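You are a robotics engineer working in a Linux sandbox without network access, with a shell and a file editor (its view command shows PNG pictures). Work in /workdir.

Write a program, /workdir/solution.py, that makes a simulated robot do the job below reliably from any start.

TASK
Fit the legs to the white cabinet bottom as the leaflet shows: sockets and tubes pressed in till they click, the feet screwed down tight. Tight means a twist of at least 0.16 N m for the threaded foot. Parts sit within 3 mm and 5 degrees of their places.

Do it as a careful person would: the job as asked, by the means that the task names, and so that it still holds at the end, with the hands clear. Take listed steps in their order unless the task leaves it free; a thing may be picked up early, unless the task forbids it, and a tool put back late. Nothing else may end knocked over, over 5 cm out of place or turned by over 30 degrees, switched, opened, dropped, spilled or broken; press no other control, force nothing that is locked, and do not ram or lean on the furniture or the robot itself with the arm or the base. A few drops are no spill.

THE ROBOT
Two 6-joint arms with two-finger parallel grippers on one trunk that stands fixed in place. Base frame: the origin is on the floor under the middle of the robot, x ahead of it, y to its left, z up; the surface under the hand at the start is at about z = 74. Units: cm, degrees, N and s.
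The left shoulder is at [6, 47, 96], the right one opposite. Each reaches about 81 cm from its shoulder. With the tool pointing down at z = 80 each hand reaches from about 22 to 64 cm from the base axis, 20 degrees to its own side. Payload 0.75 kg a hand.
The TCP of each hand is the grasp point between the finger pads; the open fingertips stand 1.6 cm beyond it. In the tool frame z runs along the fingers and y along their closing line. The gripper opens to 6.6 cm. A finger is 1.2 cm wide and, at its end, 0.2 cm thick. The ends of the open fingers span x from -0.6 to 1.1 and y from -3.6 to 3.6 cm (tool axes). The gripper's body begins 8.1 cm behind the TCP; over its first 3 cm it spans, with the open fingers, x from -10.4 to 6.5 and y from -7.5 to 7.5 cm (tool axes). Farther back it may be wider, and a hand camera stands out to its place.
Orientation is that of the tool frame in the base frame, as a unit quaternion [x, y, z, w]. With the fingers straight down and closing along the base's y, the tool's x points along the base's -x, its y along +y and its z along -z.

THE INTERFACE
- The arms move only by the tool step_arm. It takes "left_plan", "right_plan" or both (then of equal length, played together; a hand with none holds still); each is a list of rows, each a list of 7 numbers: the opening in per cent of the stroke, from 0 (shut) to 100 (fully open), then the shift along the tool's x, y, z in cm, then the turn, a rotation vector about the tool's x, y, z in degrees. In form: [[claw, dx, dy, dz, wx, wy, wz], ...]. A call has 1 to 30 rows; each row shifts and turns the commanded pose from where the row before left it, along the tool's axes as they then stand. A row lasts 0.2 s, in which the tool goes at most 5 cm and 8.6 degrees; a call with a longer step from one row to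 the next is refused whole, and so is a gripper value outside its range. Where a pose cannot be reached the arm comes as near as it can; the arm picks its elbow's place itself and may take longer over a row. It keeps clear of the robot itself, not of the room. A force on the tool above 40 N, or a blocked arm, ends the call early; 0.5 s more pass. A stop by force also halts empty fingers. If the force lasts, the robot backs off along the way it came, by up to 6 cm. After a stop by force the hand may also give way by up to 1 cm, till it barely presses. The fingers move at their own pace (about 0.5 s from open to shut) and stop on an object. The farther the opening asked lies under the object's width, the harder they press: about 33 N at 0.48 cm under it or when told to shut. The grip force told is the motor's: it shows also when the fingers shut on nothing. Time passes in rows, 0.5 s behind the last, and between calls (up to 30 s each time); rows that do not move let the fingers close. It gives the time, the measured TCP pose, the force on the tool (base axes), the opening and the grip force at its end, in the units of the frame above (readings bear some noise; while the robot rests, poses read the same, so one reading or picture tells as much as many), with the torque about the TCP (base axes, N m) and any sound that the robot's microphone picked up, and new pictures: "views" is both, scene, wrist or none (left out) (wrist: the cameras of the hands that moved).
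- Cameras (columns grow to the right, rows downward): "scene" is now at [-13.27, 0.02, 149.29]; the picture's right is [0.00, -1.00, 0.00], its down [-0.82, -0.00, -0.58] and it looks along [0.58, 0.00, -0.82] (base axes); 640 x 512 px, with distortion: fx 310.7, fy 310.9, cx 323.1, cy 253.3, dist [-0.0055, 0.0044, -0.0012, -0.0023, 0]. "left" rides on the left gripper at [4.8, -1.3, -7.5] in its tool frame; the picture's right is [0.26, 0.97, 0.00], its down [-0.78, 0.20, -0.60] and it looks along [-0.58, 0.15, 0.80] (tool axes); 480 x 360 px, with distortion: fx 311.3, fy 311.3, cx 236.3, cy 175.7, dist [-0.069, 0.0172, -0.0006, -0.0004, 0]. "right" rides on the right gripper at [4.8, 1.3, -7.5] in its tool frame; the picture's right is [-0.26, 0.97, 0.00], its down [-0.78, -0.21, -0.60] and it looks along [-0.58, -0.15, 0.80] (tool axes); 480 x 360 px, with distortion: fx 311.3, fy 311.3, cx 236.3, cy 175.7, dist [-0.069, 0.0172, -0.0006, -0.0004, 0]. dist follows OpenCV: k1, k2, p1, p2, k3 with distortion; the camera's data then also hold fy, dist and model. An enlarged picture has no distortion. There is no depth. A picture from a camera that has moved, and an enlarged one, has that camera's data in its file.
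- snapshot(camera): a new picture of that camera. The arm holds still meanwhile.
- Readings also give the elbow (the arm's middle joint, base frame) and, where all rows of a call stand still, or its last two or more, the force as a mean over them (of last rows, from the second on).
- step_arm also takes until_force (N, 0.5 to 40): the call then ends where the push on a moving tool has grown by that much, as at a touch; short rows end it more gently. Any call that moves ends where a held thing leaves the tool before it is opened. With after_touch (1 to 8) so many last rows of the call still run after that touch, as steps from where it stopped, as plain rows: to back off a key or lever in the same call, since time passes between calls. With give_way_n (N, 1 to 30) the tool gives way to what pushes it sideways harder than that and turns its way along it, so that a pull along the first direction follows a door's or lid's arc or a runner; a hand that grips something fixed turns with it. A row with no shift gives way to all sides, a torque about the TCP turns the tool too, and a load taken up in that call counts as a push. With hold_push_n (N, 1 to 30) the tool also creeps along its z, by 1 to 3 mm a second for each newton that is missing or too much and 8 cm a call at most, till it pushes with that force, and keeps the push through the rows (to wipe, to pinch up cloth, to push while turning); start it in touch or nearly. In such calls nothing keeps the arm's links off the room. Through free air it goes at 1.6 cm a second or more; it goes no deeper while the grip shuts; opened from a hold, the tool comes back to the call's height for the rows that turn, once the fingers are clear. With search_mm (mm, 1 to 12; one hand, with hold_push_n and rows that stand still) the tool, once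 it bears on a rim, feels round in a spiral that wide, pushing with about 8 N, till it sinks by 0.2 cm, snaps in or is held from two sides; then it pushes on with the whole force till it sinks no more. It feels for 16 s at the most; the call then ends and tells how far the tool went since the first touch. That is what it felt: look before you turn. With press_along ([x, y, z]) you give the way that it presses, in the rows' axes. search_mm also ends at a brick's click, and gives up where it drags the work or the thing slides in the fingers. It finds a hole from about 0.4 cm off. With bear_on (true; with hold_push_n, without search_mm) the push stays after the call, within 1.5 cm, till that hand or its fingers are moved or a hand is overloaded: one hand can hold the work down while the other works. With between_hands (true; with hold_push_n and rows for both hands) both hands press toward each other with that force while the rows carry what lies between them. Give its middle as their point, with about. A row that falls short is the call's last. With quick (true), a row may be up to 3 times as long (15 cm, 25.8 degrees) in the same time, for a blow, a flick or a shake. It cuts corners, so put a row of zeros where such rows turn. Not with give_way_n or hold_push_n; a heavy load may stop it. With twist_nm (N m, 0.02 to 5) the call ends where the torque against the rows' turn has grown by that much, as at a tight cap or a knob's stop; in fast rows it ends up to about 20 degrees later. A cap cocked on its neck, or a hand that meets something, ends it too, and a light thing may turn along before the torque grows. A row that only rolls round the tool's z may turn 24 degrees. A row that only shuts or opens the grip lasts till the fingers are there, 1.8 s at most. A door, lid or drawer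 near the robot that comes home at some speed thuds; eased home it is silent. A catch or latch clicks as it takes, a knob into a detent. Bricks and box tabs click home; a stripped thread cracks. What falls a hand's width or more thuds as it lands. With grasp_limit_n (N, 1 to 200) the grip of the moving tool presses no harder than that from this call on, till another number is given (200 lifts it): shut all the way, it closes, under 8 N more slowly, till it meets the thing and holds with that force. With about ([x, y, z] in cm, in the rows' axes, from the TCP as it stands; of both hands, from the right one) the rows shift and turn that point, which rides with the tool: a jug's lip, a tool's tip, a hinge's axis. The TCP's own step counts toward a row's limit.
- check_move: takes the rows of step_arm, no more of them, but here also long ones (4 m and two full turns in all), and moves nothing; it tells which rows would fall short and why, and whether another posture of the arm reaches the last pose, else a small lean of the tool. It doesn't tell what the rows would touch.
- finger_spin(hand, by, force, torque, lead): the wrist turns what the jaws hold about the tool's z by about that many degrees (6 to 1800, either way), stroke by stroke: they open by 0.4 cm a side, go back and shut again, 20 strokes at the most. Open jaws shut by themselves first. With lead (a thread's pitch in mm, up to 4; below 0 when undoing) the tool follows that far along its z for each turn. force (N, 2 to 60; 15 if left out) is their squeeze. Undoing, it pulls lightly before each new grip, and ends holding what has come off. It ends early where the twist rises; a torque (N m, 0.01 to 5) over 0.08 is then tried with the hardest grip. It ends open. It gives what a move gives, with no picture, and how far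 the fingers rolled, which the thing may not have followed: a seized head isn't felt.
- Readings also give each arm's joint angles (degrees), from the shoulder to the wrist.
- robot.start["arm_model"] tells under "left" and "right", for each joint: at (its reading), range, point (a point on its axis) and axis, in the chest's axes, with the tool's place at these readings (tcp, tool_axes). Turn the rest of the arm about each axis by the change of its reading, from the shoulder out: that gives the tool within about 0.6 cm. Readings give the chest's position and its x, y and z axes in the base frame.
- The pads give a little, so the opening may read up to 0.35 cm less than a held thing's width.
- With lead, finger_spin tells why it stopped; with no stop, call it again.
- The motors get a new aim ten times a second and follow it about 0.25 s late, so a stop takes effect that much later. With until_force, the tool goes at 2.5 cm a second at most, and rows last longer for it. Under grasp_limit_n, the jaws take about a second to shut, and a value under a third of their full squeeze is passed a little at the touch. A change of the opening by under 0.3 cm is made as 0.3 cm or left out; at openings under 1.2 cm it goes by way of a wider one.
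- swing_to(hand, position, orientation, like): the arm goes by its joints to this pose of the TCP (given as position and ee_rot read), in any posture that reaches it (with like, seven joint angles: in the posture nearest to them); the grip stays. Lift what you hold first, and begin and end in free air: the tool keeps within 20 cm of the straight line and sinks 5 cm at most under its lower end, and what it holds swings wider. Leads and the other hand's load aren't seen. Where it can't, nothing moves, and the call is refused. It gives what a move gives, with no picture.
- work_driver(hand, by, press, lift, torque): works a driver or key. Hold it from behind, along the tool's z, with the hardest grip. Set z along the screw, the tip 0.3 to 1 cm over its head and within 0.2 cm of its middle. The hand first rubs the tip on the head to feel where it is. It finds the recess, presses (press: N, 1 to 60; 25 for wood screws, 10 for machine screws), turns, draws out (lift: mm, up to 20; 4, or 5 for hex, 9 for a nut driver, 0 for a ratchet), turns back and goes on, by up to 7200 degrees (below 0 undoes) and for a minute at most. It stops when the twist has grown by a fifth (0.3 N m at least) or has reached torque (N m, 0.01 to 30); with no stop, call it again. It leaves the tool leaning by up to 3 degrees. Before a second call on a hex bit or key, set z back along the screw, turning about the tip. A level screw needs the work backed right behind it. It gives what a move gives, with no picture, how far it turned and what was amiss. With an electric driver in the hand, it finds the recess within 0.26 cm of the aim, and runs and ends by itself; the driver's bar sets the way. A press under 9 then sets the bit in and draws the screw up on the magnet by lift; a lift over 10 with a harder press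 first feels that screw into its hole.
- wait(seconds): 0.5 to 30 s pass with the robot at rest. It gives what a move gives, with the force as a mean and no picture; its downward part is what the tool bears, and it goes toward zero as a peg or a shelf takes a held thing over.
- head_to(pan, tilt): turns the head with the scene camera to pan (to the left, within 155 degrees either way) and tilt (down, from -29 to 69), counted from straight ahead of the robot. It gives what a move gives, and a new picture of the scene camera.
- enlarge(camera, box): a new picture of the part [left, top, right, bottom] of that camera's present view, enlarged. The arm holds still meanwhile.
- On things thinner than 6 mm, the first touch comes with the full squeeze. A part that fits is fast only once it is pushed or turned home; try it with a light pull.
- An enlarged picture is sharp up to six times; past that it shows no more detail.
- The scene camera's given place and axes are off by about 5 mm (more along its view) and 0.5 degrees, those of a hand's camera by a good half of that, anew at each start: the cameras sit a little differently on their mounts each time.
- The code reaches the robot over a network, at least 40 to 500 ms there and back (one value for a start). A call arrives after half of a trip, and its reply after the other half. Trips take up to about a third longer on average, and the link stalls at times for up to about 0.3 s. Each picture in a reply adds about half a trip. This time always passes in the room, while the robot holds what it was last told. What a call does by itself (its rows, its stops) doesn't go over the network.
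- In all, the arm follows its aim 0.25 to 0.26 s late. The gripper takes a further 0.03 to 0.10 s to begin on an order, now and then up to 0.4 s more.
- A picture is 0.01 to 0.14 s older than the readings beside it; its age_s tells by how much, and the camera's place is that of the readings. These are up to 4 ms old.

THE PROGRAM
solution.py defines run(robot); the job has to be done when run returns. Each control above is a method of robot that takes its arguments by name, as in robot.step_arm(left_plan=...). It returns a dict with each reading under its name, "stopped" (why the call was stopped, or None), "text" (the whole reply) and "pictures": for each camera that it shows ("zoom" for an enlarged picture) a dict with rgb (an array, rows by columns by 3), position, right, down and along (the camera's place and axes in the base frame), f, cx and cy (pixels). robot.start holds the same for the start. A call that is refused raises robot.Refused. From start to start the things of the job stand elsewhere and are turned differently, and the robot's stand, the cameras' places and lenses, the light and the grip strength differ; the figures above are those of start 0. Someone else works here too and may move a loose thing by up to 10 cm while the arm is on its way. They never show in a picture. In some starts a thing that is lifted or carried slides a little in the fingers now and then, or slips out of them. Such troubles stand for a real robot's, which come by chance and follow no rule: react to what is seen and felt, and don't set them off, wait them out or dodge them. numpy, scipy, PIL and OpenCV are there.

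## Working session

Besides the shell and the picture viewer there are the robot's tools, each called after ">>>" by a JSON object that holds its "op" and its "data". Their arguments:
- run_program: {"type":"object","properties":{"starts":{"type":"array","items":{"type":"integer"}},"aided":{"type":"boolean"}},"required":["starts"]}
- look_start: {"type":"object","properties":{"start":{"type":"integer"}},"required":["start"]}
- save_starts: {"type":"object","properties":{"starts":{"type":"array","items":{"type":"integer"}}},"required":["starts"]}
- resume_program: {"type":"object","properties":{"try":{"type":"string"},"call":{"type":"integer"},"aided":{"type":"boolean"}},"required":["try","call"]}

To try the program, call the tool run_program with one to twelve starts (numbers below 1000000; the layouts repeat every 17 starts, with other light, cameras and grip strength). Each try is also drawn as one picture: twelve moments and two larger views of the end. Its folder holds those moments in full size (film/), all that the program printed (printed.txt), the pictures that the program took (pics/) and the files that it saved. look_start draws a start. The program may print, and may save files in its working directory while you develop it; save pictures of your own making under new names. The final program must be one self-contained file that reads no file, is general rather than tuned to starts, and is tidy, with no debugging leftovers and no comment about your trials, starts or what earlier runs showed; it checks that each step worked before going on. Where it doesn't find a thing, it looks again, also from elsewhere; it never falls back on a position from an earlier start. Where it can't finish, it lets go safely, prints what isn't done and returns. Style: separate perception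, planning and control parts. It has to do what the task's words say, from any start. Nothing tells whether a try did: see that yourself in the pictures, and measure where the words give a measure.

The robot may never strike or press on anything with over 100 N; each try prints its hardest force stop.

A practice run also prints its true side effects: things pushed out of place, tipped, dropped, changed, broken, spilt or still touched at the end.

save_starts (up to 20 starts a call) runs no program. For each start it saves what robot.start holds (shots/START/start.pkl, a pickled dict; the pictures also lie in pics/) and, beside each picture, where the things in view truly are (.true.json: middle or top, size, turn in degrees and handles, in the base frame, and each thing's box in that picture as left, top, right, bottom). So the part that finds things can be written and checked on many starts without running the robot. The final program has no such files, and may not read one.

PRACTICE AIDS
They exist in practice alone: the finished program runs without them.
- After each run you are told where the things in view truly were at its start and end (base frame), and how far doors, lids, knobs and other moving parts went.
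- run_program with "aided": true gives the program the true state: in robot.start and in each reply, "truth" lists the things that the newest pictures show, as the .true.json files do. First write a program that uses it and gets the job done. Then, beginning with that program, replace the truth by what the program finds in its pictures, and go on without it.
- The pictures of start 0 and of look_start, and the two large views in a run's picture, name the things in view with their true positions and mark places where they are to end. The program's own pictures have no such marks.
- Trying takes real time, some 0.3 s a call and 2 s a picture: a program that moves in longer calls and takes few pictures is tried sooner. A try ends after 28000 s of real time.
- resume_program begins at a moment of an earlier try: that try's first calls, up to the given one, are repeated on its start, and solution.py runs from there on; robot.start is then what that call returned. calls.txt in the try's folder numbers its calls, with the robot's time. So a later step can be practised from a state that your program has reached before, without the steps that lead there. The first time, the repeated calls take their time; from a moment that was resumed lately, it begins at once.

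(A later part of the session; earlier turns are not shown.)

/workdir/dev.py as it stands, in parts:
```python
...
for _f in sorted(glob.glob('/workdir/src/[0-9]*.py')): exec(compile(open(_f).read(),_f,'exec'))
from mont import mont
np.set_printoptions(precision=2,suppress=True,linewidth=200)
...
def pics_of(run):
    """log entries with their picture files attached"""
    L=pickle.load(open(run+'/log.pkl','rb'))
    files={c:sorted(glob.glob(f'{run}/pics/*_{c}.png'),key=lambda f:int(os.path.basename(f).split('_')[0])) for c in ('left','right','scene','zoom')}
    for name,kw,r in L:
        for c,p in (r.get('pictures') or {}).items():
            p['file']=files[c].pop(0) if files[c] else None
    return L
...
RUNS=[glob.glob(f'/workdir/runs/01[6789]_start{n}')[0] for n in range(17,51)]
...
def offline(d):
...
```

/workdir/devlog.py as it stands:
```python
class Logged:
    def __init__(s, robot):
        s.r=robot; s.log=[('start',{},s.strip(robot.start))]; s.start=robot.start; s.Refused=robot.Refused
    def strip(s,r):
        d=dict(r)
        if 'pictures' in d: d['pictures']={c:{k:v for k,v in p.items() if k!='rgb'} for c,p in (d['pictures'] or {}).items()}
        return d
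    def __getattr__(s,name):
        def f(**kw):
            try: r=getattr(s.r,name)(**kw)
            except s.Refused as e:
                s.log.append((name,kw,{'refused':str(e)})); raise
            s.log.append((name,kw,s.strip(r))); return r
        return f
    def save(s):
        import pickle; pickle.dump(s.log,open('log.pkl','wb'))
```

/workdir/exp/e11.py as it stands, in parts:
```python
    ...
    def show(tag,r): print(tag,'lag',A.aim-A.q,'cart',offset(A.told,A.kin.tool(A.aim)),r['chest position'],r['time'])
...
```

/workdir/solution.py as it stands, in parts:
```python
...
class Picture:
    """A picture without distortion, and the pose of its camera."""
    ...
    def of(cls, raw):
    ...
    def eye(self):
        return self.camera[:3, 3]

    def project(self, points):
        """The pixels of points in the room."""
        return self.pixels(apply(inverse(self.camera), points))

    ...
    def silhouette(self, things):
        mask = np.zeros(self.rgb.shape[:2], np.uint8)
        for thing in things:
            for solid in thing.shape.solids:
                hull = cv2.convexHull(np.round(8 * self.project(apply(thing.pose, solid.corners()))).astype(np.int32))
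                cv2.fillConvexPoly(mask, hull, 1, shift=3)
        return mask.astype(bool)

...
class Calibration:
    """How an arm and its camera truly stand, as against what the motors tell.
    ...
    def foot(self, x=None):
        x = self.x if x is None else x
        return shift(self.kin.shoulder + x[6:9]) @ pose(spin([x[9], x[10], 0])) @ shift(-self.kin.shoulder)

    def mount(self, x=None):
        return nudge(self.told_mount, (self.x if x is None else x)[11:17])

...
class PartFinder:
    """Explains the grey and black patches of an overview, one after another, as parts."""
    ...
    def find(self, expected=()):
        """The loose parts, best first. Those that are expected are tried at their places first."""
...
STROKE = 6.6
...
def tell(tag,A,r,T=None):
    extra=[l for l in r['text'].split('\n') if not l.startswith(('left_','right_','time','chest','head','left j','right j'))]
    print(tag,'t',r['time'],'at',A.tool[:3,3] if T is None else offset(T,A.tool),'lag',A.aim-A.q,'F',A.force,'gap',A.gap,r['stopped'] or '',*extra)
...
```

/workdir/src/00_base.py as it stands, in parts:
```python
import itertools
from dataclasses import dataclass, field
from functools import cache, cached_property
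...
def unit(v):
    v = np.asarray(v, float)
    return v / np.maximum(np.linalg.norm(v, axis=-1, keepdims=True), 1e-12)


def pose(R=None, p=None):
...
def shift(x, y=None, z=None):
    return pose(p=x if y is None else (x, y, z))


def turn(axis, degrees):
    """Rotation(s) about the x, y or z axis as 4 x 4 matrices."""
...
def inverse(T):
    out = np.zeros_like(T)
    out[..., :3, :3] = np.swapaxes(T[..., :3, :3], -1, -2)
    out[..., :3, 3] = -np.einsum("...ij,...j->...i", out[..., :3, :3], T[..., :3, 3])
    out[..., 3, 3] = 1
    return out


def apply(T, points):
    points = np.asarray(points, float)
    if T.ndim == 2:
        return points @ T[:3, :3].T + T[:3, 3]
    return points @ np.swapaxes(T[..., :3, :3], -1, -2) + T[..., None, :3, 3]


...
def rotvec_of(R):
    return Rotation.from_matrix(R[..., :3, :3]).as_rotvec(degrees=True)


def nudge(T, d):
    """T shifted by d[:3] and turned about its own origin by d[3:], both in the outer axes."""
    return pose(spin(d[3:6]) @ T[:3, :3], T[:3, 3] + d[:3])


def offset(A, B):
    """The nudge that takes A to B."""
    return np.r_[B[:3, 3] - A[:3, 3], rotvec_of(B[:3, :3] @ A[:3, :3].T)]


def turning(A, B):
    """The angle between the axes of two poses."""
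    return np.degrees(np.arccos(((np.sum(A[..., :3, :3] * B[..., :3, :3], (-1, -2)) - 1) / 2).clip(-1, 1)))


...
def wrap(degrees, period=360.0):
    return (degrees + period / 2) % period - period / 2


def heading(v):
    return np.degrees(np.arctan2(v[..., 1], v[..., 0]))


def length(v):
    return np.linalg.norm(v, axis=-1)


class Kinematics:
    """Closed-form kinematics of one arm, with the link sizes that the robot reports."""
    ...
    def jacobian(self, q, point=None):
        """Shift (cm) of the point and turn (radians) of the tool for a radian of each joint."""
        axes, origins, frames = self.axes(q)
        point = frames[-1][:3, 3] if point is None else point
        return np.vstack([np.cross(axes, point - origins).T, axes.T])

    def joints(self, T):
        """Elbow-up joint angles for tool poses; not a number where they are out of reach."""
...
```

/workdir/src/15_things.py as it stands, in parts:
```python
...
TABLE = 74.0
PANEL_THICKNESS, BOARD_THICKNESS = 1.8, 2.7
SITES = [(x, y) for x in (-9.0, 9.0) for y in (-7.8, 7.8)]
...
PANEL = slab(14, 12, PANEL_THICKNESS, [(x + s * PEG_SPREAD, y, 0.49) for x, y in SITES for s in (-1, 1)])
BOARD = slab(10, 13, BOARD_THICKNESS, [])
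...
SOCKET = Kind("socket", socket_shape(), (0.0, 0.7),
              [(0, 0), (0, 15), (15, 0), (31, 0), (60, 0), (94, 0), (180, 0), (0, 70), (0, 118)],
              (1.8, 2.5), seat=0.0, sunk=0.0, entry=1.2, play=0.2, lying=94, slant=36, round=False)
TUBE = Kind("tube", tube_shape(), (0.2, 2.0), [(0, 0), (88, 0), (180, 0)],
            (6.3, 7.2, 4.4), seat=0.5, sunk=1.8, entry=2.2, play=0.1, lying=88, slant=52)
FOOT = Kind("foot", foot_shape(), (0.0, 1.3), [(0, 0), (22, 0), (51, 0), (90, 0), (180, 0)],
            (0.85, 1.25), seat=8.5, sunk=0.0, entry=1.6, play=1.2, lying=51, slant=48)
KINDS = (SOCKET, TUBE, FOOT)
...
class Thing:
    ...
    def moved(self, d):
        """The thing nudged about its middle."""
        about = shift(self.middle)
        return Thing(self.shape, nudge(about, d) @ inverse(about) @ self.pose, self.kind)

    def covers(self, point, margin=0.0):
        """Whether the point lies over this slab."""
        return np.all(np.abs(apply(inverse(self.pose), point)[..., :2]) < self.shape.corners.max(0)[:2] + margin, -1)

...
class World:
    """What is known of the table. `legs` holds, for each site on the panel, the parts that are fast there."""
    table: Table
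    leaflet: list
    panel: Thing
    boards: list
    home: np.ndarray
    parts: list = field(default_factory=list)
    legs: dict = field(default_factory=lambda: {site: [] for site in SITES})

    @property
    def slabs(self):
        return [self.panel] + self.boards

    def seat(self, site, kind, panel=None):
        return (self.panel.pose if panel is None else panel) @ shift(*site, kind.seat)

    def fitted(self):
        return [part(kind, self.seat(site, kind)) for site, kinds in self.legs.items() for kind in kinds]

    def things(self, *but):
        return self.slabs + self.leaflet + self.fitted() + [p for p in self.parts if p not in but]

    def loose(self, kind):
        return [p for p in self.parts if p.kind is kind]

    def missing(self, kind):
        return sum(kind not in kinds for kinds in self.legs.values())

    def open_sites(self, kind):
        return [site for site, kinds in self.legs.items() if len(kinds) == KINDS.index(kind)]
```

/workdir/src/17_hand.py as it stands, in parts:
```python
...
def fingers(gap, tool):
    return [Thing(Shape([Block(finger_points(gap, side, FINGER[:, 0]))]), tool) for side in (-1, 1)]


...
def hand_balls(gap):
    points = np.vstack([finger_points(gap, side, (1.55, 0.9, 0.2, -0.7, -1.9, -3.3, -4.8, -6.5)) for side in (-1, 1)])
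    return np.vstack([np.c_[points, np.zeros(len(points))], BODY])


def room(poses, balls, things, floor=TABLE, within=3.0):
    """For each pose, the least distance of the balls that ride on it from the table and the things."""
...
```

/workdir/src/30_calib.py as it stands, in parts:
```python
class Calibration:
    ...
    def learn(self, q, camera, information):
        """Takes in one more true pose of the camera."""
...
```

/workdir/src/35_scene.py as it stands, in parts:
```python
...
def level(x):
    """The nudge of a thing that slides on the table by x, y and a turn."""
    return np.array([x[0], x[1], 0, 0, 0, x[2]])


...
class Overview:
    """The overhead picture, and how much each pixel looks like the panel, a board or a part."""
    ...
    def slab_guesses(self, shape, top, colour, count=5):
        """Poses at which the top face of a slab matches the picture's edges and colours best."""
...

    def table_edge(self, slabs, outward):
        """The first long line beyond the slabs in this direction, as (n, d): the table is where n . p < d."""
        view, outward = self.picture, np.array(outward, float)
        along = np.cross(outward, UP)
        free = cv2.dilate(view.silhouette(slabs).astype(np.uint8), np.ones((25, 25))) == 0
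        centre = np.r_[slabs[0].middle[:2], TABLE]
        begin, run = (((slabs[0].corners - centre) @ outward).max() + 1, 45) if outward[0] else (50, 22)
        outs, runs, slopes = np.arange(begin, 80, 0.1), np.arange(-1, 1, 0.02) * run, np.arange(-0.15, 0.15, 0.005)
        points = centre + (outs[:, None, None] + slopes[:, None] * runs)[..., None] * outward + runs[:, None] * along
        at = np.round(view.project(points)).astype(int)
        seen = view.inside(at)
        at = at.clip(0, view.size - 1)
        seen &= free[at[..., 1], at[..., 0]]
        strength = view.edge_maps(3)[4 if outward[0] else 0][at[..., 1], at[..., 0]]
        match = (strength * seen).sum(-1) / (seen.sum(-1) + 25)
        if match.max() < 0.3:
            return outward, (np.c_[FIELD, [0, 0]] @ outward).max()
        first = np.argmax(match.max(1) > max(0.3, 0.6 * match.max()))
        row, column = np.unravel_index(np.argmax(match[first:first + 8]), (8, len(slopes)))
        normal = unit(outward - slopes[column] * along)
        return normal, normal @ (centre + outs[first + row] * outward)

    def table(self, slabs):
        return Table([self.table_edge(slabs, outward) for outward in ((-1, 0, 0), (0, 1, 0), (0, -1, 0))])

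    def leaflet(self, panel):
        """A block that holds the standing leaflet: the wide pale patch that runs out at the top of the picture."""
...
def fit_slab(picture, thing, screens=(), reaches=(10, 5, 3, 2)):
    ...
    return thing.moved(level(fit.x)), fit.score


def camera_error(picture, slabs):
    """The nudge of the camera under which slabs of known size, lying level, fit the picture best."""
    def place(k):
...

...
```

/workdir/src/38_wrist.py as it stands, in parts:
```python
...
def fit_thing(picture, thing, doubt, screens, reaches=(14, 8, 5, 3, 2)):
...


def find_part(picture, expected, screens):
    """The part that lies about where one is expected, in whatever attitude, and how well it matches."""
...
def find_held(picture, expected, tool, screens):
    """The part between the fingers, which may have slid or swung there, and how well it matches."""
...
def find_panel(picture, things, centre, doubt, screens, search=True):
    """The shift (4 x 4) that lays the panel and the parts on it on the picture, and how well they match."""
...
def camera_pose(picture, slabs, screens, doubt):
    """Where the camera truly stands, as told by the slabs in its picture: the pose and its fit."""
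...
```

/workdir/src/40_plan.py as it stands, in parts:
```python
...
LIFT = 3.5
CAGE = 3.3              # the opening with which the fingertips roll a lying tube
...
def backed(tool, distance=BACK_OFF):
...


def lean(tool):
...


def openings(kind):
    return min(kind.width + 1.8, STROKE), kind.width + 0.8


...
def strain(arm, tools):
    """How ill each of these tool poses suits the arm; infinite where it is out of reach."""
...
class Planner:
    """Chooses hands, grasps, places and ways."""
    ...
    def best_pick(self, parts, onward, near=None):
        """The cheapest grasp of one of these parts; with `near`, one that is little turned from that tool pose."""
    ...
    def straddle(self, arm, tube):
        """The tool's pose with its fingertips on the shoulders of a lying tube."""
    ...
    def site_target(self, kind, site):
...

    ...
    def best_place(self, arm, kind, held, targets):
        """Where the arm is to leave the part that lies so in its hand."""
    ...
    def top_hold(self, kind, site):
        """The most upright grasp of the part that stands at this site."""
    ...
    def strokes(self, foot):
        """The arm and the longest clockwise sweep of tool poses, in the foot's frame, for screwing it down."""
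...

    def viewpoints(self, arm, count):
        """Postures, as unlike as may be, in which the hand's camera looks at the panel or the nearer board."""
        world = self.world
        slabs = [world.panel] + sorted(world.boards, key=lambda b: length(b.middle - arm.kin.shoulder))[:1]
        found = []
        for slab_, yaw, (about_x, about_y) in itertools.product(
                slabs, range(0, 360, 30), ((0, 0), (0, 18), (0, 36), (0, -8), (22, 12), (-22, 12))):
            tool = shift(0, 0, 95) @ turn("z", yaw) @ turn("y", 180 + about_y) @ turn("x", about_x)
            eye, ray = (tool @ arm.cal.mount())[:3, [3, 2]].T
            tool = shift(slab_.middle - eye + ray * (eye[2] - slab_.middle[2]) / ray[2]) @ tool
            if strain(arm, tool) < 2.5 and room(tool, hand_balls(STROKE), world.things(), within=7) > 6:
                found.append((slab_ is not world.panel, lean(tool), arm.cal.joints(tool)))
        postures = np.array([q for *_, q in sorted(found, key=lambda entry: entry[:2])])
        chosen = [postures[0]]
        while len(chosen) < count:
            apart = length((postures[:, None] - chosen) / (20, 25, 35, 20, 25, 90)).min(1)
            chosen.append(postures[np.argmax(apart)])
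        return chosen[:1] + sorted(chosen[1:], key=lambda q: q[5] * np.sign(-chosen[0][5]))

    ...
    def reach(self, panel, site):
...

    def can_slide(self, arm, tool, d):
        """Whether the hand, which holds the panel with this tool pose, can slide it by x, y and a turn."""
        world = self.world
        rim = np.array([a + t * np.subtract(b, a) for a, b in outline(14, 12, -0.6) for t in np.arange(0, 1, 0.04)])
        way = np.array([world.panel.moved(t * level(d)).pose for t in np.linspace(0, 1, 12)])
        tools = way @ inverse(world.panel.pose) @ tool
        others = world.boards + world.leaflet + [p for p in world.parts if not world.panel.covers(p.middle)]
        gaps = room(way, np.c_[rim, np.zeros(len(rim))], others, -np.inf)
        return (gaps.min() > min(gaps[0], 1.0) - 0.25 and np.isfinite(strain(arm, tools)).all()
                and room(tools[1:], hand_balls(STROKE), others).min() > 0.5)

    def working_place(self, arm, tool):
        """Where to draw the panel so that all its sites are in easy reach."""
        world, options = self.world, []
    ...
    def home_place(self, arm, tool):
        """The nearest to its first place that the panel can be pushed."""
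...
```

```bash
cd /workdir && cat > src/39_eyes.py <<'E'
class Eyes:
    """Takes pictures, and keeps the world up to date with what they show."""

    def __init__(self, robot):
        self.robot, self.world = robot, None
        self.error = np.zeros(6)        # of the scene camera's told pose
        self.boxes = []
        self.doubted = []               # parts that a closer look did not bear out

    # ---- the scene camera

    def turn_head(self, tilt):
        view = Picture.of(self.robot.head_to(pan=0, tilt=tilt)["pictures"]["scene"])
        top, bottom = view.project([(82, 0, TABLE), (16, 0, TABLE)])[:, 1]
        left, right = view.project([(30, 66, TABLE), (30, -66, TABLE)])[:, 0].clip(0, view.size[0] - 1)
        width = 1.25 * (bottom - top)
        self.boxes = [[int(u), int(top), int(u + width), int(bottom)] for u in np.linspace(left, right - width, 3)]

    def tiles(self):
        return [Picture.of(self.robot.enlarge(camera="scene", box=box)["pictures"]["zoom"]) for box in self.boxes]

    def overview(self, tiles):
        return Overview([Picture(t.rgb, t.focal, t.centre, nudge(t.camera, self.error)) for t in tiles])

    def first_look(self):
        """Finds the table and what stands on it; None if the panel does not show."""
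        for tilt in (52, 48, 56):
            self.turn_head(tilt)
            tiles, self.error = self.tiles(), np.zeros(6)
            for refining in (True, True, False):
                overview = self.overview(tiles)
                panel, boards = overview.panel(), overview.boards()
                if panel and refining:
                    self.error += camera_error(overview.picture, [panel] + boards)
            if panel:
                self.world = World(overview.table([panel] + boards), overview.leaflet(panel), panel, boards, panel.pose)
                self.note_parts(overview)
                return self.world
        return None

    def survey(self, parts=True):
        """Looks at the table again; False if the panel does not show."""
        overview = self.overview(self.tiles())
        world = self.world
        panel = overview.again(world.panel, TABLE + PANEL_THICKNESS, overview.white, world.legs)
        if panel is None:
            return False
        world.panel_seen(panel)
        if parts:
            world.boards = [overview.again(b, TABLE + BOARD_THICKNESS, overview.brown, {}) or b for b in world.boards]
            world.leaflet = overview.leaflet(panel) or world.leaflet
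            self.note_parts(overview)
        return True

    def note_parts(self, overview):
        world = self.world
        finder = PartFinder(overview, world.slabs, world.leaflet + world.fitted(), world.table)
        found = finder.find(world.parts)

        def belief(thing):
            return finder.scores[thing] - 0.3 * sum(
                other.kind is thing.kind and length(other.middle - thing.middle) < 1.5 for other in self.doubted)

        found = sorted((thing for thing in found if belief(thing) > 0.3), key=belief, reverse=True)
        world.parts = [p for kind in KINDS for p in [p for p in found if p.kind is kind][:world.missing(kind)]]
        trace("survey", parts=[(p.kind.name, p.pose, finder.scores[p]) for p in found], panel=world.panel.pose)  #DEV

    # ---- the hands' cameras

    def calibrate(self, arm):
        """Teaches the arm where its camera truly stands now; False if the picture does not tell."""
        picture, world = arm.look(), self.world
        screens = fingers(arm.gap, arm.tool) + world.parts + world.fitted()
        camera, fit = camera_pose(picture, world.slabs, screens, 1 if len(arm.cal.views) > 2 else 4)
        say(f"   view {fit.score:.2f} n {fit.count} miss {offset(picture.camera, camera)}")  #DEV
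        if fit.score > 0.45:
            arm.cal.learn(arm.q, camera, fit.information)
        return fit.score > 0.45

    def part(self, arm, expected):
        """The loose part under the hand, as it truly lies; None if it is not there."""
        world = self.world
        screens = fingers(arm.gap, arm.tool) + [t for t in world.things(expected)
                                                if t.distance(expected.middle) < 8]
        picture = arm.look()
        seen, score = find_part(picture, expected, screens)
        trace("part", picture, [seen], screens, expected=expected.pose, kind=expected.kind.name)  #DEV
        say(f"   part {score:.2f} at {seen.middle} tilt {seen.tilt:.0f} off {seen.middle - expected.middle}")  #DEV
        if score < 0.4 or length(seen.middle - expected.middle) > 3:
            self.doubted.append(expected)
            return None
        world.parts[world.parts.index(expected)] = seen
        return seen

    def load(self, arm, picture):
        """Notes how the part lies in the hand; False if it does not show there."""
        expected = part(arm.load.kind, arm.tool @ arm.load.pose)
        seen, score = find_held(picture, expected, arm.tool, fingers(arm.gap, arm.tool))
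        trace("held", picture, [seen], fingers(arm.gap, arm.tool), expected=expected.pose, kind=seen.kind.name)  #DEV
        say(f"   held {score:.2f} gap {arm.gap} moved {offset(arm.load.pose, inverse(arm.tool) @ seen.pose)}")  #DEV
        if score > 0.35:
            arm.load = part(seen.kind, inverse(arm.tool) @ seen.pose)
        return score > 0.35

    def panel(self, arm, picture, site, search=True):
        """Notes where the panel lies as this hand sees it; False if it does not show."""
        world = self.world
        screens = fingers(arm.gap, arm.tool) + world.parts
        if arm.load:
            screens.append(part(arm.load.kind, arm.tool @ arm.load.pose))
        doubt = [0.8, 0.8, 0.25, 0.5, 0.5, 3.0] if search else [0.15, 0.15, 0.1, 0.2, 0.2, 0.6]
        motion, score = find_panel(picture, [world.panel] + world.fitted(), apply(world.panel.pose, (*site, 0)),
                                   doubt, screens, search)
        say(f"   panel {score:.2f} moved {offset(world.seat(site, SOCKET), motion @ world.seat(site, SOCKET))}")  #DEV
        trace("panel", picture, [Thing(t.shape, motion @ t.pose, t.kind) for t in [world.panel] + world.fitted()], screens)  #DEV
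        if score > 0.42:
            world.panel = Thing(PANEL, motion @ world.panel.pose)
        return score > 0.42

    def height(self, arm, site, kind, expected):
        """How high over its seat the part at this site stands; None if it does not stand there."""
        picture, seat = arm.look(), self.world.seat(site, kind)
        screens = fingers(arm.gap, arm.tool)
        fits = [fit_thing(picture, part(kind, seat @ shift(0, 0, z)), [0.25, 0.25, 0.4, 2, 2, 2], screens)
                for z in (expected, kind.play, kind.entry)]
        seen, score = max(fits, key=lambda pair: pair[1])
        miss = (inverse(seat) @ seen.pose)[:3, 3]
        trace("height", picture, [seen], screens)  #DEV
        say(f"   height {score:.2f} miss {miss} tilt {seen.tilt:.1f}")  #DEV
        return miss[2] if score > 0.4 and length(miss[:2]) < 0.7 and seen.tilt < 8 else None
E
python3 - <<'E'
s=open('/workdir/src/35_scene.py').read()
s=s.replace('''    def table_edge(self''','''    def again(self, thing, top, colour, legs):
        """A slab that was last known so, with these parts standing on it; None if it does not show."""
        yaw = heading(thing.pose[:3, 0])

        def fitted(guess):
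            T = shift(*guess.middle[:2], top) @ turn("z", yaw + wrap(heading(guess.pose[:3, 0]) - yaw, 180))
            screens = [part(kind, T @ shift(*site, kind.seat)) for site, kinds in legs.items() for kind in kinds]
            seen, score = fit_slab(self.picture, Thing(thing.shape, T), screens, (14, 8, 5, 3, 2))
            free = self.picture.silhouette([seen]) & ~self.picture.silhouette(screens)
            return score + colour[free].mean(), seen

        best = fitted(thing)
        if best[0] < 1.25 or length(best[1].middle - thing.middle) > 0.5:
            guesses = [g for g in self.slab_guesses(thing.shape, top, colour) if length(g.middle - thing.middle) < 18]
            best = max([best] + [fitted(guess) for guess in guesses], key=lambda pair: pair[0])
        say(f"   slab {best[0]:.2f} moved {offset(thing.pose, best[1].pose)}") if thing.shape is PANEL or length(best[1].middle - thing.middle) > .15 else 0  #DEV
        return best[1] if best[0] > 0.85 else None

    def table_edge(self''')
open('/workdir/src/35_scene.py','w').write(s)
s=open('/workdir/src/15_things.py').read()
s=s.replace('''    legs: dict = field(default_factory=lambda: {site: [] for site in SITES})
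''','''    legs: dict = field(default_factory=lambda: {site: [] for site in SITES})
    handled: tuple = (0.0, 0.0)         # the site at which the panel was last worked on

    def panel_seen(self, panel):
        """Takes the panel's new pose. Where someone else has moved it, that is where it belongs."""
        spot = (*self.handled, 0)
        if length(apply(panel.pose, spot) - apply(self.panel.pose, spot)) > 2.5:
            self.home = nudge(self.home, level(offset(self.panel.pose, panel.pose)[[0, 1, 5]]))
        self.panel = panel
''')
open('/workdir/src/15_things.py','w').write(s)
s=open('/workdir/src/40_plan.py').read()
s=s.replace('''        others = world.boards + world.leaflet + [p for p in world.parts if not world.panel.covers(p.middle)]
        gaps = room(way, np.c_[rim, np.zeros(len(rim))], others, -np.inf)
        return (gaps.min() > min(gaps[0], 1.0) - 0.25 and np.isfinite(strain(arm, tools)).all()
                and room(tools[1:], hand_balls(STROKE), others).min() > 0.5)
''','''        others = world.boards + world.leaflet + [p for p in world.parts if not world.panel.covers(p.middle)]
        for thing in others:
            gaps = room(way, np.c_[rim, np.zeros(len(rim))], [thing], -np.inf)
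            if gaps.min() < min(gaps[0], 1.0) - 0.25 or gaps[-1] < min(gaps[0], 2.5 if thing.kind else 1.0) - 0.25:
                return False
        return np.isfinite(strain(arm, tools)).all() and room(tools[1:], hand_balls(STROKE), others).min() > 0.5
''')
open('/workdir/src/40_plan.py','w').write(s)
E
cat > src/50_arm.py <<'E'
# ======================================================================================
# Control: one arm
# ======================================================================================

STIFFNESS = np.array([43, 265, 227, 10, 37, 10.4])      # of the joints, N m a radian


class Setback(Exception):
    """A step did not work, and the table has to be looked at again."""


def lag(q, way):
    """How far the motors' aim stands from joints that have come to rest moving that way (-1 to 1)."""
    a = np.radians(q)
    upper, fore = np.sin(a[1] + 0.196), np.sin(a[1] + a[2])
    hand = fore * np.cos(a[4]) + np.cos(a[1] + a[2]) * np.sin(a[4]) * np.cos(a[3])
    rising = np.array([0.16, -0.43 * upper, 0.11, 0.23, 0.23 - 0.22 * hand, 0.28])
    falling = np.array([-0.17, -0.27 - 1.54 * upper - 1.33 * fore - 0.29 * hand, -0.82, -0.18,
                        -0.25 - 0.13 * hand, -0.21])
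    return (rising + falling) / 2 + way * (rising - falling) / 2


class Arm:
    """One arm. `q` is what its joints read, `aim` is what its motors have been told, and `load` is the part
    that it holds, in the tool's frame."""

    def __init__(self, robot, name):
        self.robot, self.name = robot, name
        start = robot.start
        self.kin = Kinematics(start["arm_model"][name], np.array(start["chest position"]))
        self.opening, self.load, self.clicked = STROKE, None, False
        self.note(start)
        self.cal = Calibration(self.kin, inverse(self.told) @ Picture.of(start["pictures"][name]).camera)
        self.aim = self.q + lag(self.q, 0)

    def note(self, reply):
        def read(key):
            return np.array(reply[f"{self.name}_{key}"], float)

        self.told = pose(Rotation.from_quat(read("ee_rot")).as_matrix(), read("position"))
        self.force, self.torque, self.gap = read("force"), read("wrist_torque"), float(read("finger_gap"))
        coarse = read("joint angles")[[0, 1, 3, 4, 5, 6]]
        slopes = self.kin.jacobian(coarse) * np.r_[[np.pi / 180] * 3, [1] * 3][:, None]
        weights = 1 / np.r_[[0.01] * 3, [0.04] * 3]
        self.q = coarse + np.linalg.lstsq(np.vstack([slopes * weights[:, None], np.eye(6) / 0.03]),
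                                          np.r_[offset(self.kin.tool(coarse), self.told) * weights, np.zeros(6)],
                                          rcond=None)[0]
        self.clicked |= any(word in str(reply.get("heard")) for word in ("snap", "click"))
        if reply.get("heard") or reply.get("stopped"): say("   !", reply.get("heard"), reply.get("stopped"))  #DEV
        return reply

    @property
    def tool(self):
        return self.cal.tool(self.q)

    @property
    def carried(self):
        return part(self.load.kind, self.tool @ self.load.pose)

    def grips(self, kind):
        return abs(self.gap - kind.width) < 0.6

    def send(self, aims, opening=None, **options):
        """Plays these aims, one a row; tells why the call was stopped, if it was."""
        self.opening = self.opening if opening is None else opening
        claw = float(np.clip(100 * self.opening / STROKE, 0, 100))
        aims = self.divided(aims)
        for k in range(0, len(aims), 30):
            poses = self.kin.tool(np.vstack([self.aim, aims[k:k + 30]]))
            rows = [[claw, *step[:3, 3].tolist(), *rotvec_of(step).tolist()] for step in inverse(poses[:-1]) @ poses[1:]]
            self.reply = self.note(self.robot.step_arm(**{f"{self.name}_plan": rows}, **options))
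            self.aim = self.q.copy() if self.reply["stopped"] else aims[k:k + 30][-1]
            if self.reply["stopped"]:
                break
        return self.reply["stopped"]

    def divided(self, aims):
        """The aims with more of them wherever a step is too long for one row."""
        aims = np.vstack([self.aim, aims])
        poses = self.kin.tool(aims)
        steps = inverse(poses[:-1]) @ poses[1:]
        parts = (np.maximum(length(steps[:, :3, 3]) / 4.5, length(rotvec_of(steps)) / 8.0)).astype(int) + 1
        return np.vstack([np.linspace(a, b, n + 1)[1:] for a, b, n in zip(aims, aims[1:], parts)])

    def look(self):
        self.send([self.aim], views="wrist")
        picture = Picture.of(self.reply["pictures"][self.name])
        picture.camera = self.cal.camera(self.q)
        return picture

    def anchor(self):
        """In free air: gives the motors their aim outright, where a stop has left it uncertain."""
        self.aim = self.q + lag(self.q, 0)
        T = self.kin.tool(self.aim)
        self.note(self.robot.swing_to(hand=self.name, position=T[:3, 3].tolist(),
                                      orientation=Rotation.from_matrix(T[:3, :3]).as_quat().tolist(),
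                                      like=np.insert(self.aim, 2, 0).tolist()))

    def follow(self, path, opening=None, pace=1.0, **options):
        """Goes through these joint postures, leading each joint by what its friction needs."""
        path = np.vstack([self.q, path])
        poses = self.kin.tool(path)
        steps = inverse(poses[:-1]) @ poses[1:]
        cost = np.max([length(steps[:, :3, 3]) / 2.5, length(rotvec_of(steps)) / 6.0,
                       np.abs(np.diff(path, axis=0)).max(1) / 10.0], axis=0) / pace
        along = np.r_[0, np.cumsum(cost + 1e-6)]
        marks = np.linspace(0, along[-1], int(along[-1]) + 2)
        path = np.array([np.interp(marks, along, joint) for joint in path.T]).T
        middle = lag(self.q, 0)
        way = ((self.aim - self.q - middle) / (lag(self.q, 1) - middle)).clip(-1, 1)
        aims = []
        for before, q in zip(path, path[1:]):
            way = (way + (q - before) / 0.15).clip(-1, 1)
            aims.append(q + lag(q, way))
        return self.send(aims, opening, **options)

    def line(self, T, **options):
        """Moves the tool straight to this pose, or as far toward it as the arm goes."""
        d = offset(self.tool, T)
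        n = int(max(length(d[:3]) / 0.5, length(d[3:]) / 4)) + 1
        path = [self.q]
        for k in range(1, n + 1):
            q = self.cal.joints(nudge(self.tool, d * k / n))
            if not (np.abs(q - path[-1]).max() < 20 and np.all((q > self.kin.low) & (q < self.kin.high))):
                break
            path.append(q)
        return self.follow(path[1:] or path, **options)

    def grip(self, opening, **options):
        return self.send([self.aim] * 3, opening, **options)

    def lead(self, point, push, twist=0.0):
        """How far beyond the joints the aim must lie for the tool to push down at this point and twist clockwise."""
        slopes = self.kin.jacobian(self.q + self.cal.x[:6], apply(inverse(self.cal.foot()), point))
        return -np.degrees((slopes[2] * push / 100 + slopes[5] * twist) / STIFFNESS)

    def slack(self, motion):
        """The aim at which the arm, where it stands, is just about to begin this motion of the tool."""
        way = (self.cal.joints(nudge(self.tool, np.array(motion, float))) - self.q) / 0.15
        return self.q + lag(self.q, np.nan_to_num(way).clip(-1, 1))
E
cat > src/60_moves.py <<'E'
# ======================================================================================
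# Control: the steps of the work
# ======================================================================================

PARKED = np.array([-25.0, -16.0, 110.0, 0.0, 86.0, 0.0])
DOWN = (0, 0, -0.5, 0, 0, 0)
THREAD = 0.4            # cm a turn
TIGHT = 0.3             # N m


def up(T, height):
    return shift(0, 0, height) @ T


class Fitter:
    """Picks parts up, puts them down, and makes them fast."""

    def __init__(self, eyes, planner):
        self.eyes, self.planner, self.world = eyes, planner, planner.world

    # ---- getting about

    def check(self, arm, stopped):
        if arm.load and not arm.grips(arm.load.kind):
            kind, arm.load = arm.load.kind, None
            raise Setback(f"the {kind.name} slipped out of the {arm.name} hand")
        if stopped:
            raise Setback(f"the {arm.name} arm was stopped: {stopped}")

    def travel(self, arm, goal, opening=None):
        """Goes through free air to this posture."""
        if not np.isfinite(goal).all():
            raise Setback(f"a pose is out of the {arm.name} arm's reach")
        balls = hand_balls(STROKE)
        if arm.load:
            corners = arm.load.corners[::2]
            balls = np.vstack([hand_balls(arm.load.kind.width), np.c_[corners, np.zeros(len(corners))]])
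        for k, leg in enumerate(self.planner.way(arm, goal, balls)):
            self.check(arm, arm.follow(leg, opening if k else None, pace=1.0 if arm.load else 1.2))
        if opening not in (None, arm.opening):
            arm.grip(opening)

    def move(self, arm, tool, pace=0.5):
        self.check(arm, arm.line(tool, pace=pace))

    def park(self, arm):
        if np.abs(arm.q - PARKED).max() > 4:
            self.travel(arm, PARKED)
            arm.anchor()

    def let_go(self, arm, opening):
        """Opens the hand, a little at first so that the part comes to rest, and draws it back."""
        arm.load = None
        arm.grip(min(arm.gap + 0.6, STROKE), grasp_limit_n=200)
        arm.grip(max(opening, arm.opening))
        arm.line(backed(arm.tool), pace=0.5)

    # ---- picking up

    def roll(self, pick):
        """Rolls a lying tube aside between the fingertips."""
        arm, tool = pick.arm, self.planner.straddle(pick.arm, pick.thing)
        if tool is None:
            self.planner.failed.append(pick.tool)
            raise Setback("the tube cannot be reached")
        self.travel(arm, arm.cal.joints(up(tool, 3)), CAGE)
        self.move(arm, up(tool, 1))
        self.move(arm, tool, 0.2)
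        say("   straddle", offset(tool, arm.tool))  #DEV
        self.move(arm, shift(pick.roll + 0.3 * unit(pick.roll)) @ tool, 0.1)
        say("   rolled", offset(tool, arm.tool), "wanted", pick.roll)  #DEV
        self.move(arm, up(arm.tool, 3))
        rolled = pick.thing.moved(np.r_[pick.roll, 0, 0, 0])
        self.world.parts[self.world.parts.index(pick.thing)] = rolled
        return rolled

    def close_on(self, pick):
        """From just over a part: comes down round it and shuts the hand."""
        arm = pick.arm
        self.check(arm, arm.line(backed(pick.tool, 3.5), opening=pick.opening, pace=0.6))
        self.move(arm, pick.tool, 0.3)
        short = (inverse(arm.tool) @ pick.tool)[2, 3]
        say("   at grasp", offset(pick.tool, arm.tool), "F", arm.force)  #DEV
        if short < 0.6:
            arm.grip(0)
        if short > 0.6 or not arm.grips(pick.thing.kind):
            self.planner.failed.append(pick.tool)
            arm.grip(pick.opening)
            arm.line(backed(arm.tool), pace=0.5)
            raise Setback(f"the {arm.name} hand did not get hold of the {pick.thing.kind.name}")

    def pick_up(self, route):
        pick, arm = route.pick, route.pick.arm
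        onward, rolls = {arm: route.onward[arm]}, 0
        for _ in range(5):
            self.travel(arm, arm.cal.joints(backed(pick.tool)), pick.opening)
            seen = self.eyes.part(arm, pick.thing)
            if seen is None:
                raise Setback(f"the {pick.thing.kind.name} is not where it was seen")
            before, pick = pick, self.planner.best_pick([seen], onward, near=pick.tool)
            say(f"   pick cost {pick.cost:.1f} lean {lean(pick.tool):.0f} roll {pick.roll} opening {pick.opening:.1f}")  #DEV
            if not np.isfinite(pick.cost):
                break
            if pick.roll.any() and rolls < 2:
                pick, rolls = replace(pick, thing=self.roll(pick), roll=np.zeros(3)), rolls + 1
            elif length(offset(before.tool, pick.tool)[:3]) < 2.5 and turning(before.tool, pick.tool) < 22:
                pick = replace(pick, roll=np.zeros(3))
                self.close_on(pick)
                arm.load = part(seen.kind, inverse(pick.grasp))
                self.world.parts.remove(seen)
                self.move(arm, up(arm.tool, LIFT))
                self.eyes.load(arm, arm.look())
                return arm
        self.planner.failed.append(route.pick.tool)
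        raise Setback(f"no grasp was found for the {pick.thing.kind.name}")

    # ---- putting down

    def put_down(self, arm, place):
        """Sets the part down for a new grasp."""
        kind = arm.load.kind
        self.travel(arm, arm.cal.joints(up(place.pose @ inverse(arm.load.pose), LIFT)))
        self.eyes.load(arm, arm.look())
        tool = aligned(place.pose, arm.carried) @ inverse(arm.load.pose)
        self.move(arm, up(tool, 1.2))
        self.move(arm, up(tool, -0.25), 0.2)
        say("   put", offset(tool, arm.tool), "F", arm.force)  #DEV
        self.world.parts.append(part(kind, place.pose))
        self.let_go(arm, place.opening)

    # ---- putting in

    def sight_site(self, arm, target):
        """Brings the part near its site, so that the camera sees both; tells how it can be put in there."""
        kind, site = arm.load.kind, target.site
        for _ in range(3):
            place = self.planner.best_place(arm, kind, arm.load.pose, [self.planner.site_target(kind, site)])
            if not np.isfinite(place.cost):
                break
            tool = up(place.pose @ inverse(arm.load.pose), kind.entry + 2.5)
            self.travel(arm, arm.cal.joints(self.planner.beside(arm, tool)))
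            picture = arm.look()
            if self.eyes.load(arm, picture) and self.eyes.panel(arm, picture, site):
                return self.planner.best_place(arm, kind, arm.load.pose, [self.planner.site_target(kind, site)])
            self.travel(arm, self.planner.aside(arm))
            self.eyes.survey(parts=False)
        raise Setback(f"the {kind.name}'s place was not found")

    def insert(self, arm, place):
        """Feels the part into its place, where it then lies loose."""
        kind, site = arm.load.kind, place.target.site
        bias = np.zeros(3)

        def goal():
            return aligned(self.world.seat(site, kind), arm.carried) @ inverse(arm.load.pose)

        def miss():
            return arm.carried.pose[:3, 3] - self.world.seat(site, kind)[:3, 3]

        self.travel(arm, arm.cal.joints(up(place.pose @ inverse(arm.load.pose), kind.entry + 1.5)))
        for attempt in range(8):
            self.move(arm, shift(bias) @ up(goal(), kind.entry + 0.5), 0.3)
            bias -= 0.7 * miss() * (1, 1, 0)
            picture = arm.look()
            self.eyes.load(arm, picture)
            self.eyes.panel(arm, picture, site, search=False)
            say("   hover", miss(), offset(goal(), arm.tool)[3:], "bias", bias)  #DEV
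            self.move(arm, shift(bias) @ up(goal(), kind.entry + 0.25), 0.15)
            say("   near", miss())  #DEV
            self.move(arm, shift(bias) @ up(goal(), kind.entry - 0.7), 0.12)
            say("   probe", miss(), "F", arm.force)  #DEV
            if miss()[2] < kind.entry - 0.28:
                self.move(arm, up(arm.tool, kind.play - miss()[2] - 0.1), 0.2)
                say("   in", miss(), "F", arm.force)  #DEV
                return
            bias -= 0.5 * miss() * (1, 1, 0)
            self.move(arm, up(arm.tool, 1.3), 0.3)
        raise Setback(f"the {kind.name} did not go in")

    def press(self, arm, site):
        """Presses the held part straight down, harder and harder, till it clicks."""
        point, rest = apply(self.world.panel.pose, (*site, 0)), arm.slack(DOWN)
        for push in (6, 12, 17, 21, 25, 28, 31, 34, 37, 40, 44):
            stopped = arm.clicked or arm.send([rest + arm.lead(point, push)] * 2)
            say(f"   press {push}", arm.tool[:3, 3] - point, "F", arm.force)  #DEV
            if stopped or arm.clicked:
                break
        arm.send([arm.slack((0,) * 6) + arm.lead(point, 3)] * 2)
        return arm.clicked

    def take_hold(self, site, kind):
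        """Grips the part that stands at this site, from as straight above as may be."""
        pick = self.planner.top_hold(kind, site)
        if not np.isfinite(pick.cost):
            raise Setback(f"the {kind.name} cannot be reached")
        for arm in self.planner.arms:
            if arm is not pick.arm:
                self.park(arm)
        self.travel(pick.arm, pick.arm.cal.joints(backed(pick.tool)), pick.opening)
        if not self.eyes.panel(pick.arm, pick.arm.look(), site):
            raise Setback("the panel is not where it was seen")
        pick = replace(pick, thing=part(kind, self.world.seat(site, kind)))
        self.close_on(pick)
        return pick

    def slide_panel(self, arm, site, goal):
        """Slides the panel, which the hand holds by a leg, to this pose."""
        grip, aim = inverse(self.world.panel.pose) @ arm.tool, goal
        self.world.handled = site
        for _ in range(4):
            stopped = arm.line(aim @ grip, pace=0.35)
            miss = level(offset(arm.tool @ inverse(grip), goal)[[0, 1, 5]])
            say("   slide", offset(goal @ grip, arm.tool), "F", arm.force)  #DEV
            if stopped or length(miss[:2]) < 0.9:
                break
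            aim = nudge(aim, miss.clip(-2, 2))
        arm.send([arm.slack((0,) * 6)] * 2)
        self.world.panel = self.world.panel.moved(level(offset(self.world.panel.pose,
                                                               arm.tool @ inverse(grip))[[0, 1, 5]]))

    # ---- screwing

    def twist(self, arm):
        return float(arm.torque[2])

    def tighten(self, arm, axis):
        """Leans into the thread with a firm grip; True once the foot stands against that twist."""
        arm.send([arm.slack((0,) * 6)] * 3, 0, grasp_limit_n=200)
        for _ in range(6):
            before = arm.tool
            arm.send([arm.slack((0, 0, 0, 0, 0, -2)) + arm.lead(axis, 2, TIGHT + 0.15)] * 3)
            gone = -offset(before, arm.tool)[5]
            say(f"   tighten gone {gone:.2f} torque {arm.torque}")  #DEV
            if gone < 0.8 and self.twist(arm) > TIGHT:
                break
        held = gone < 0.8 and self.twist(arm) > TIGHT
        arm.send([arm.slack((0,) * 6)] * 2)
        return held

    def stroke(self, arm, tools):
        """Turns the foot through these tool poses with a grip that slips before anything is forced;
        tells how many degrees it went, and whether it met resistance."""
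        start, path = arm.tool, arm.cal.joints(tools)
        arm.send([arm.aim] * 6, 0, grasp_limit_n=9)
        if not arm.grips(FOOT):
            raise Setback("the foot is not in its tube")
        for k in range(0, len(path) - 1, 20):
            stopped = arm.follow(path[k + 1:k + 21], twist_nm=0.2)
            say(f"   turn {k} miss {offset(tools[min(k + 20, len(path) - 1)], arm.tool)} torque {arm.torque} F {arm.force}")  #DEV
            if stopped or self.twist(arm) > 0.2:
                return 5 * (k + np.argmin(turning(arm.tool, tools[k:k + 21]))), True
        return 5 * (len(path) - 1), False

    def screw(self, site):
        """Screws down the foot that lies in the tube at this site."""
        arm, sweep = self.planner.strokes(self.world.seat(site, FOOT))
        if arm is None:
            raise Setback("the foot cannot be reached")
        for other in self.planner.arms:
            if other is not arm:
                self.park(other)
        self.world.handled = site
        self.travel(arm, arm.cal.joints(backed(up(self.world.seat(site, FOOT), FOOT.play) @ sweep[0], 3)), STROKE)
        if not self.eyes.panel(arm, arm.look(), site):
            raise Setback("the panel is not where it was seen")
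        height = self.eyes.height(arm, site, FOOT, FOOT.play)
        if height is None:
            raise Setback("the foot is not in its tube")
        height, turned = float(np.clip(height, 0, FOOT.play)), 0
        while turned < 2000:
            feed = (height - THREAD * 5 * np.arange(len(sweep)) / 360).clip(min=0)
            tools = np.array([up(self.world.seat(site, FOOT), z) for z in feed]) @ sweep
            self.move(arm, tools[0], 0.3)
            gone, met = self.stroke(arm, tools)
            height, turned = feed[gone // 5], turned + max(gone, 40)
            say(f"   stroke {gone} total {turned}")  #DEV
            if met and self.tighten(arm, self.world.seat(site, FOOT)[:3, 3]):
                self.let_go(arm, STROKE)
                return arm
            arm.grip(STROKE)
            back = np.array([up(tool, height - z + 0.5) for tool, z in zip(tools, feed)])[gone // 5::-1]
            self.check(arm, arm.follow(arm.cal.joints(back), pace=1.3))
            self.eyes.panel(arm, arm.look(), site, search=False)
        self.let_go(arm, STROKE)
        raise Setback("the foot does not get tight")
E
cat > src/70_job.py <<'E'
# ======================================================================================
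# Control: the job
# ======================================================================================


class Job:
    ROUNDS = 24         # at most, for each kind of part

    def __init__(self, robot):
        self.robot = robot
        self.arms = [Arm(robot, name) for name in ("left", "right")]
        self.eyes = Eyes(robot)
        self.world = self.planner = self.fitter = None
        self.loose = None       # the site whose last part lies in its place but is not yet fast

    def prepare(self):
        for arm in self.arms:
            arm.follow([PARKED], pace=1.3)
            arm.anchor()
        self.world = world = self.eyes.first_look()
        if world is None:
            return False
        self.planner = Planner(world, self.arms)
        self.fitter = Fitter(self.eyes, self.planner)
        for arm in self.arms:
            for _ in range(3):
                before = world.slabs
                for q in self.planner.viewpoints(arm, 9):
                    self.fitter.travel(arm, q)
                    self.eyes.calibrate(arm)
                self.fitter.park(arm)
                self.eyes.survey()
                say(arm.name, "cal", arm.cal.x)  #DEV
                if len(arm.cal.views) > 5 and all(length(a.middle - b.middle) < 0.3 for a, b in zip(before, world.slabs)):
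                    break
                arm.cal.views.clear()
        return True

    def next_site(self, kind):
        """The far sites come first, so that no leg stands in the way; but the very first and last are near ones."""
        world, sites = self.world, self.world.open_sites(kind)
        if kind is SOCKET and len(sites) == len(SITES):
            return min(sites, key=lambda site: self.planner.route(world.loose(kind), site).pick.cost
                       + self.planner.reach(world.panel.pose, site).min() / 5)
        if kind is FOOT and len(sites) > 1:
            sites.remove(min(sites, key=lambda site: self.planner.reach(world.home, site).min()))
        return max(sites, key=lambda site: self.planner.reach(world.panel.pose, site).min())

    def bring(self, kind):
        """Takes one part one step nearer to its place."""
        world, fitter = self.world, self.fitter
        if not world.loose(kind):
            raise Setback(f"no loose {kind.name} is seen")
        site = self.next_site(kind)
        in_the_way = [p for p in world.parts if length((p.middle - world.seat(site, kind)[:3, 3])[:2]) < 5.5]
        if in_the_way and in_the_way[0].kind is not kind:
            route = self.planner.route(in_the_way[:1])
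        else:
            route = self.planner.route(in_the_way[:1] or world.loose(kind), site)
        pick = route.pick
        say(f"{kind.name} at {pick.thing.middle} tilt {pick.thing.tilt:.0f} to {site} by {pick.arm.name} cost {pick.cost:.1f}")  #DEV
        if not np.isfinite(pick.cost):
            raise Setback(f"no {kind.name} can be brought to its place")
        arm = fitter.pick_up(route)
        place = self.planner.best_place(arm, arm.load.kind, arm.load.pose, route.targets)
        if place.target and place.target.site:
            place = fitter.sight_site(arm, place.target)
        if not np.isfinite(place.cost):
            raise Setback(f"the {kind.name} cannot be put in as it is held")
        say(f"   place {place.target.site or place.pose[:3, 3]} cost {place.cost:.1f}")  #DEV
        if place.target.site is None:
            return fitter.put_down(arm, place)
        arm.clicked = False
        fitter.insert(arm, place)
        world.legs[site].append(kind)
        self.loose, world.handled = site, site
        arm.load = None
        if kind is FOOT or (lean(arm.tool) > 25
                            and lean(self.planner.top_hold(kind, site).tool) < lean(arm.tool) - 10 and not arm.clicked):
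            fitter.let_go(arm, place.opening)
            self.fasten()
        else:
            self.press_home(arm, place.opening)

    def press_home(self, arm, opening):
        site, world = self.loose, self.world
        kind = world.legs[site][-1]
        if self.fitter.press(arm, site):
            self.loose = None
            print(f"{kind.name} {len(SITES) - world.missing(kind)} clicked home")
            if kind is SOCKET and world.missing(kind) == len(SITES) - 1:
                self.fitter.slide_panel(arm, site, self.planner.working_place(arm, arm.tool))
        self.fitter.let_go(arm, opening)
        self.eyes.panel(arm, arm.look(), site), self.eyes.height(arm, site, kind, 0)  #DEV

    def fasten(self):
        site, kind = self.loose, self.world.legs[self.loose][-1]
        if kind is FOOT:
            arm = self.fitter.screw(site)
            self.eyes.height(arm, site, kind, 0)  #DEV
            self.loose = None
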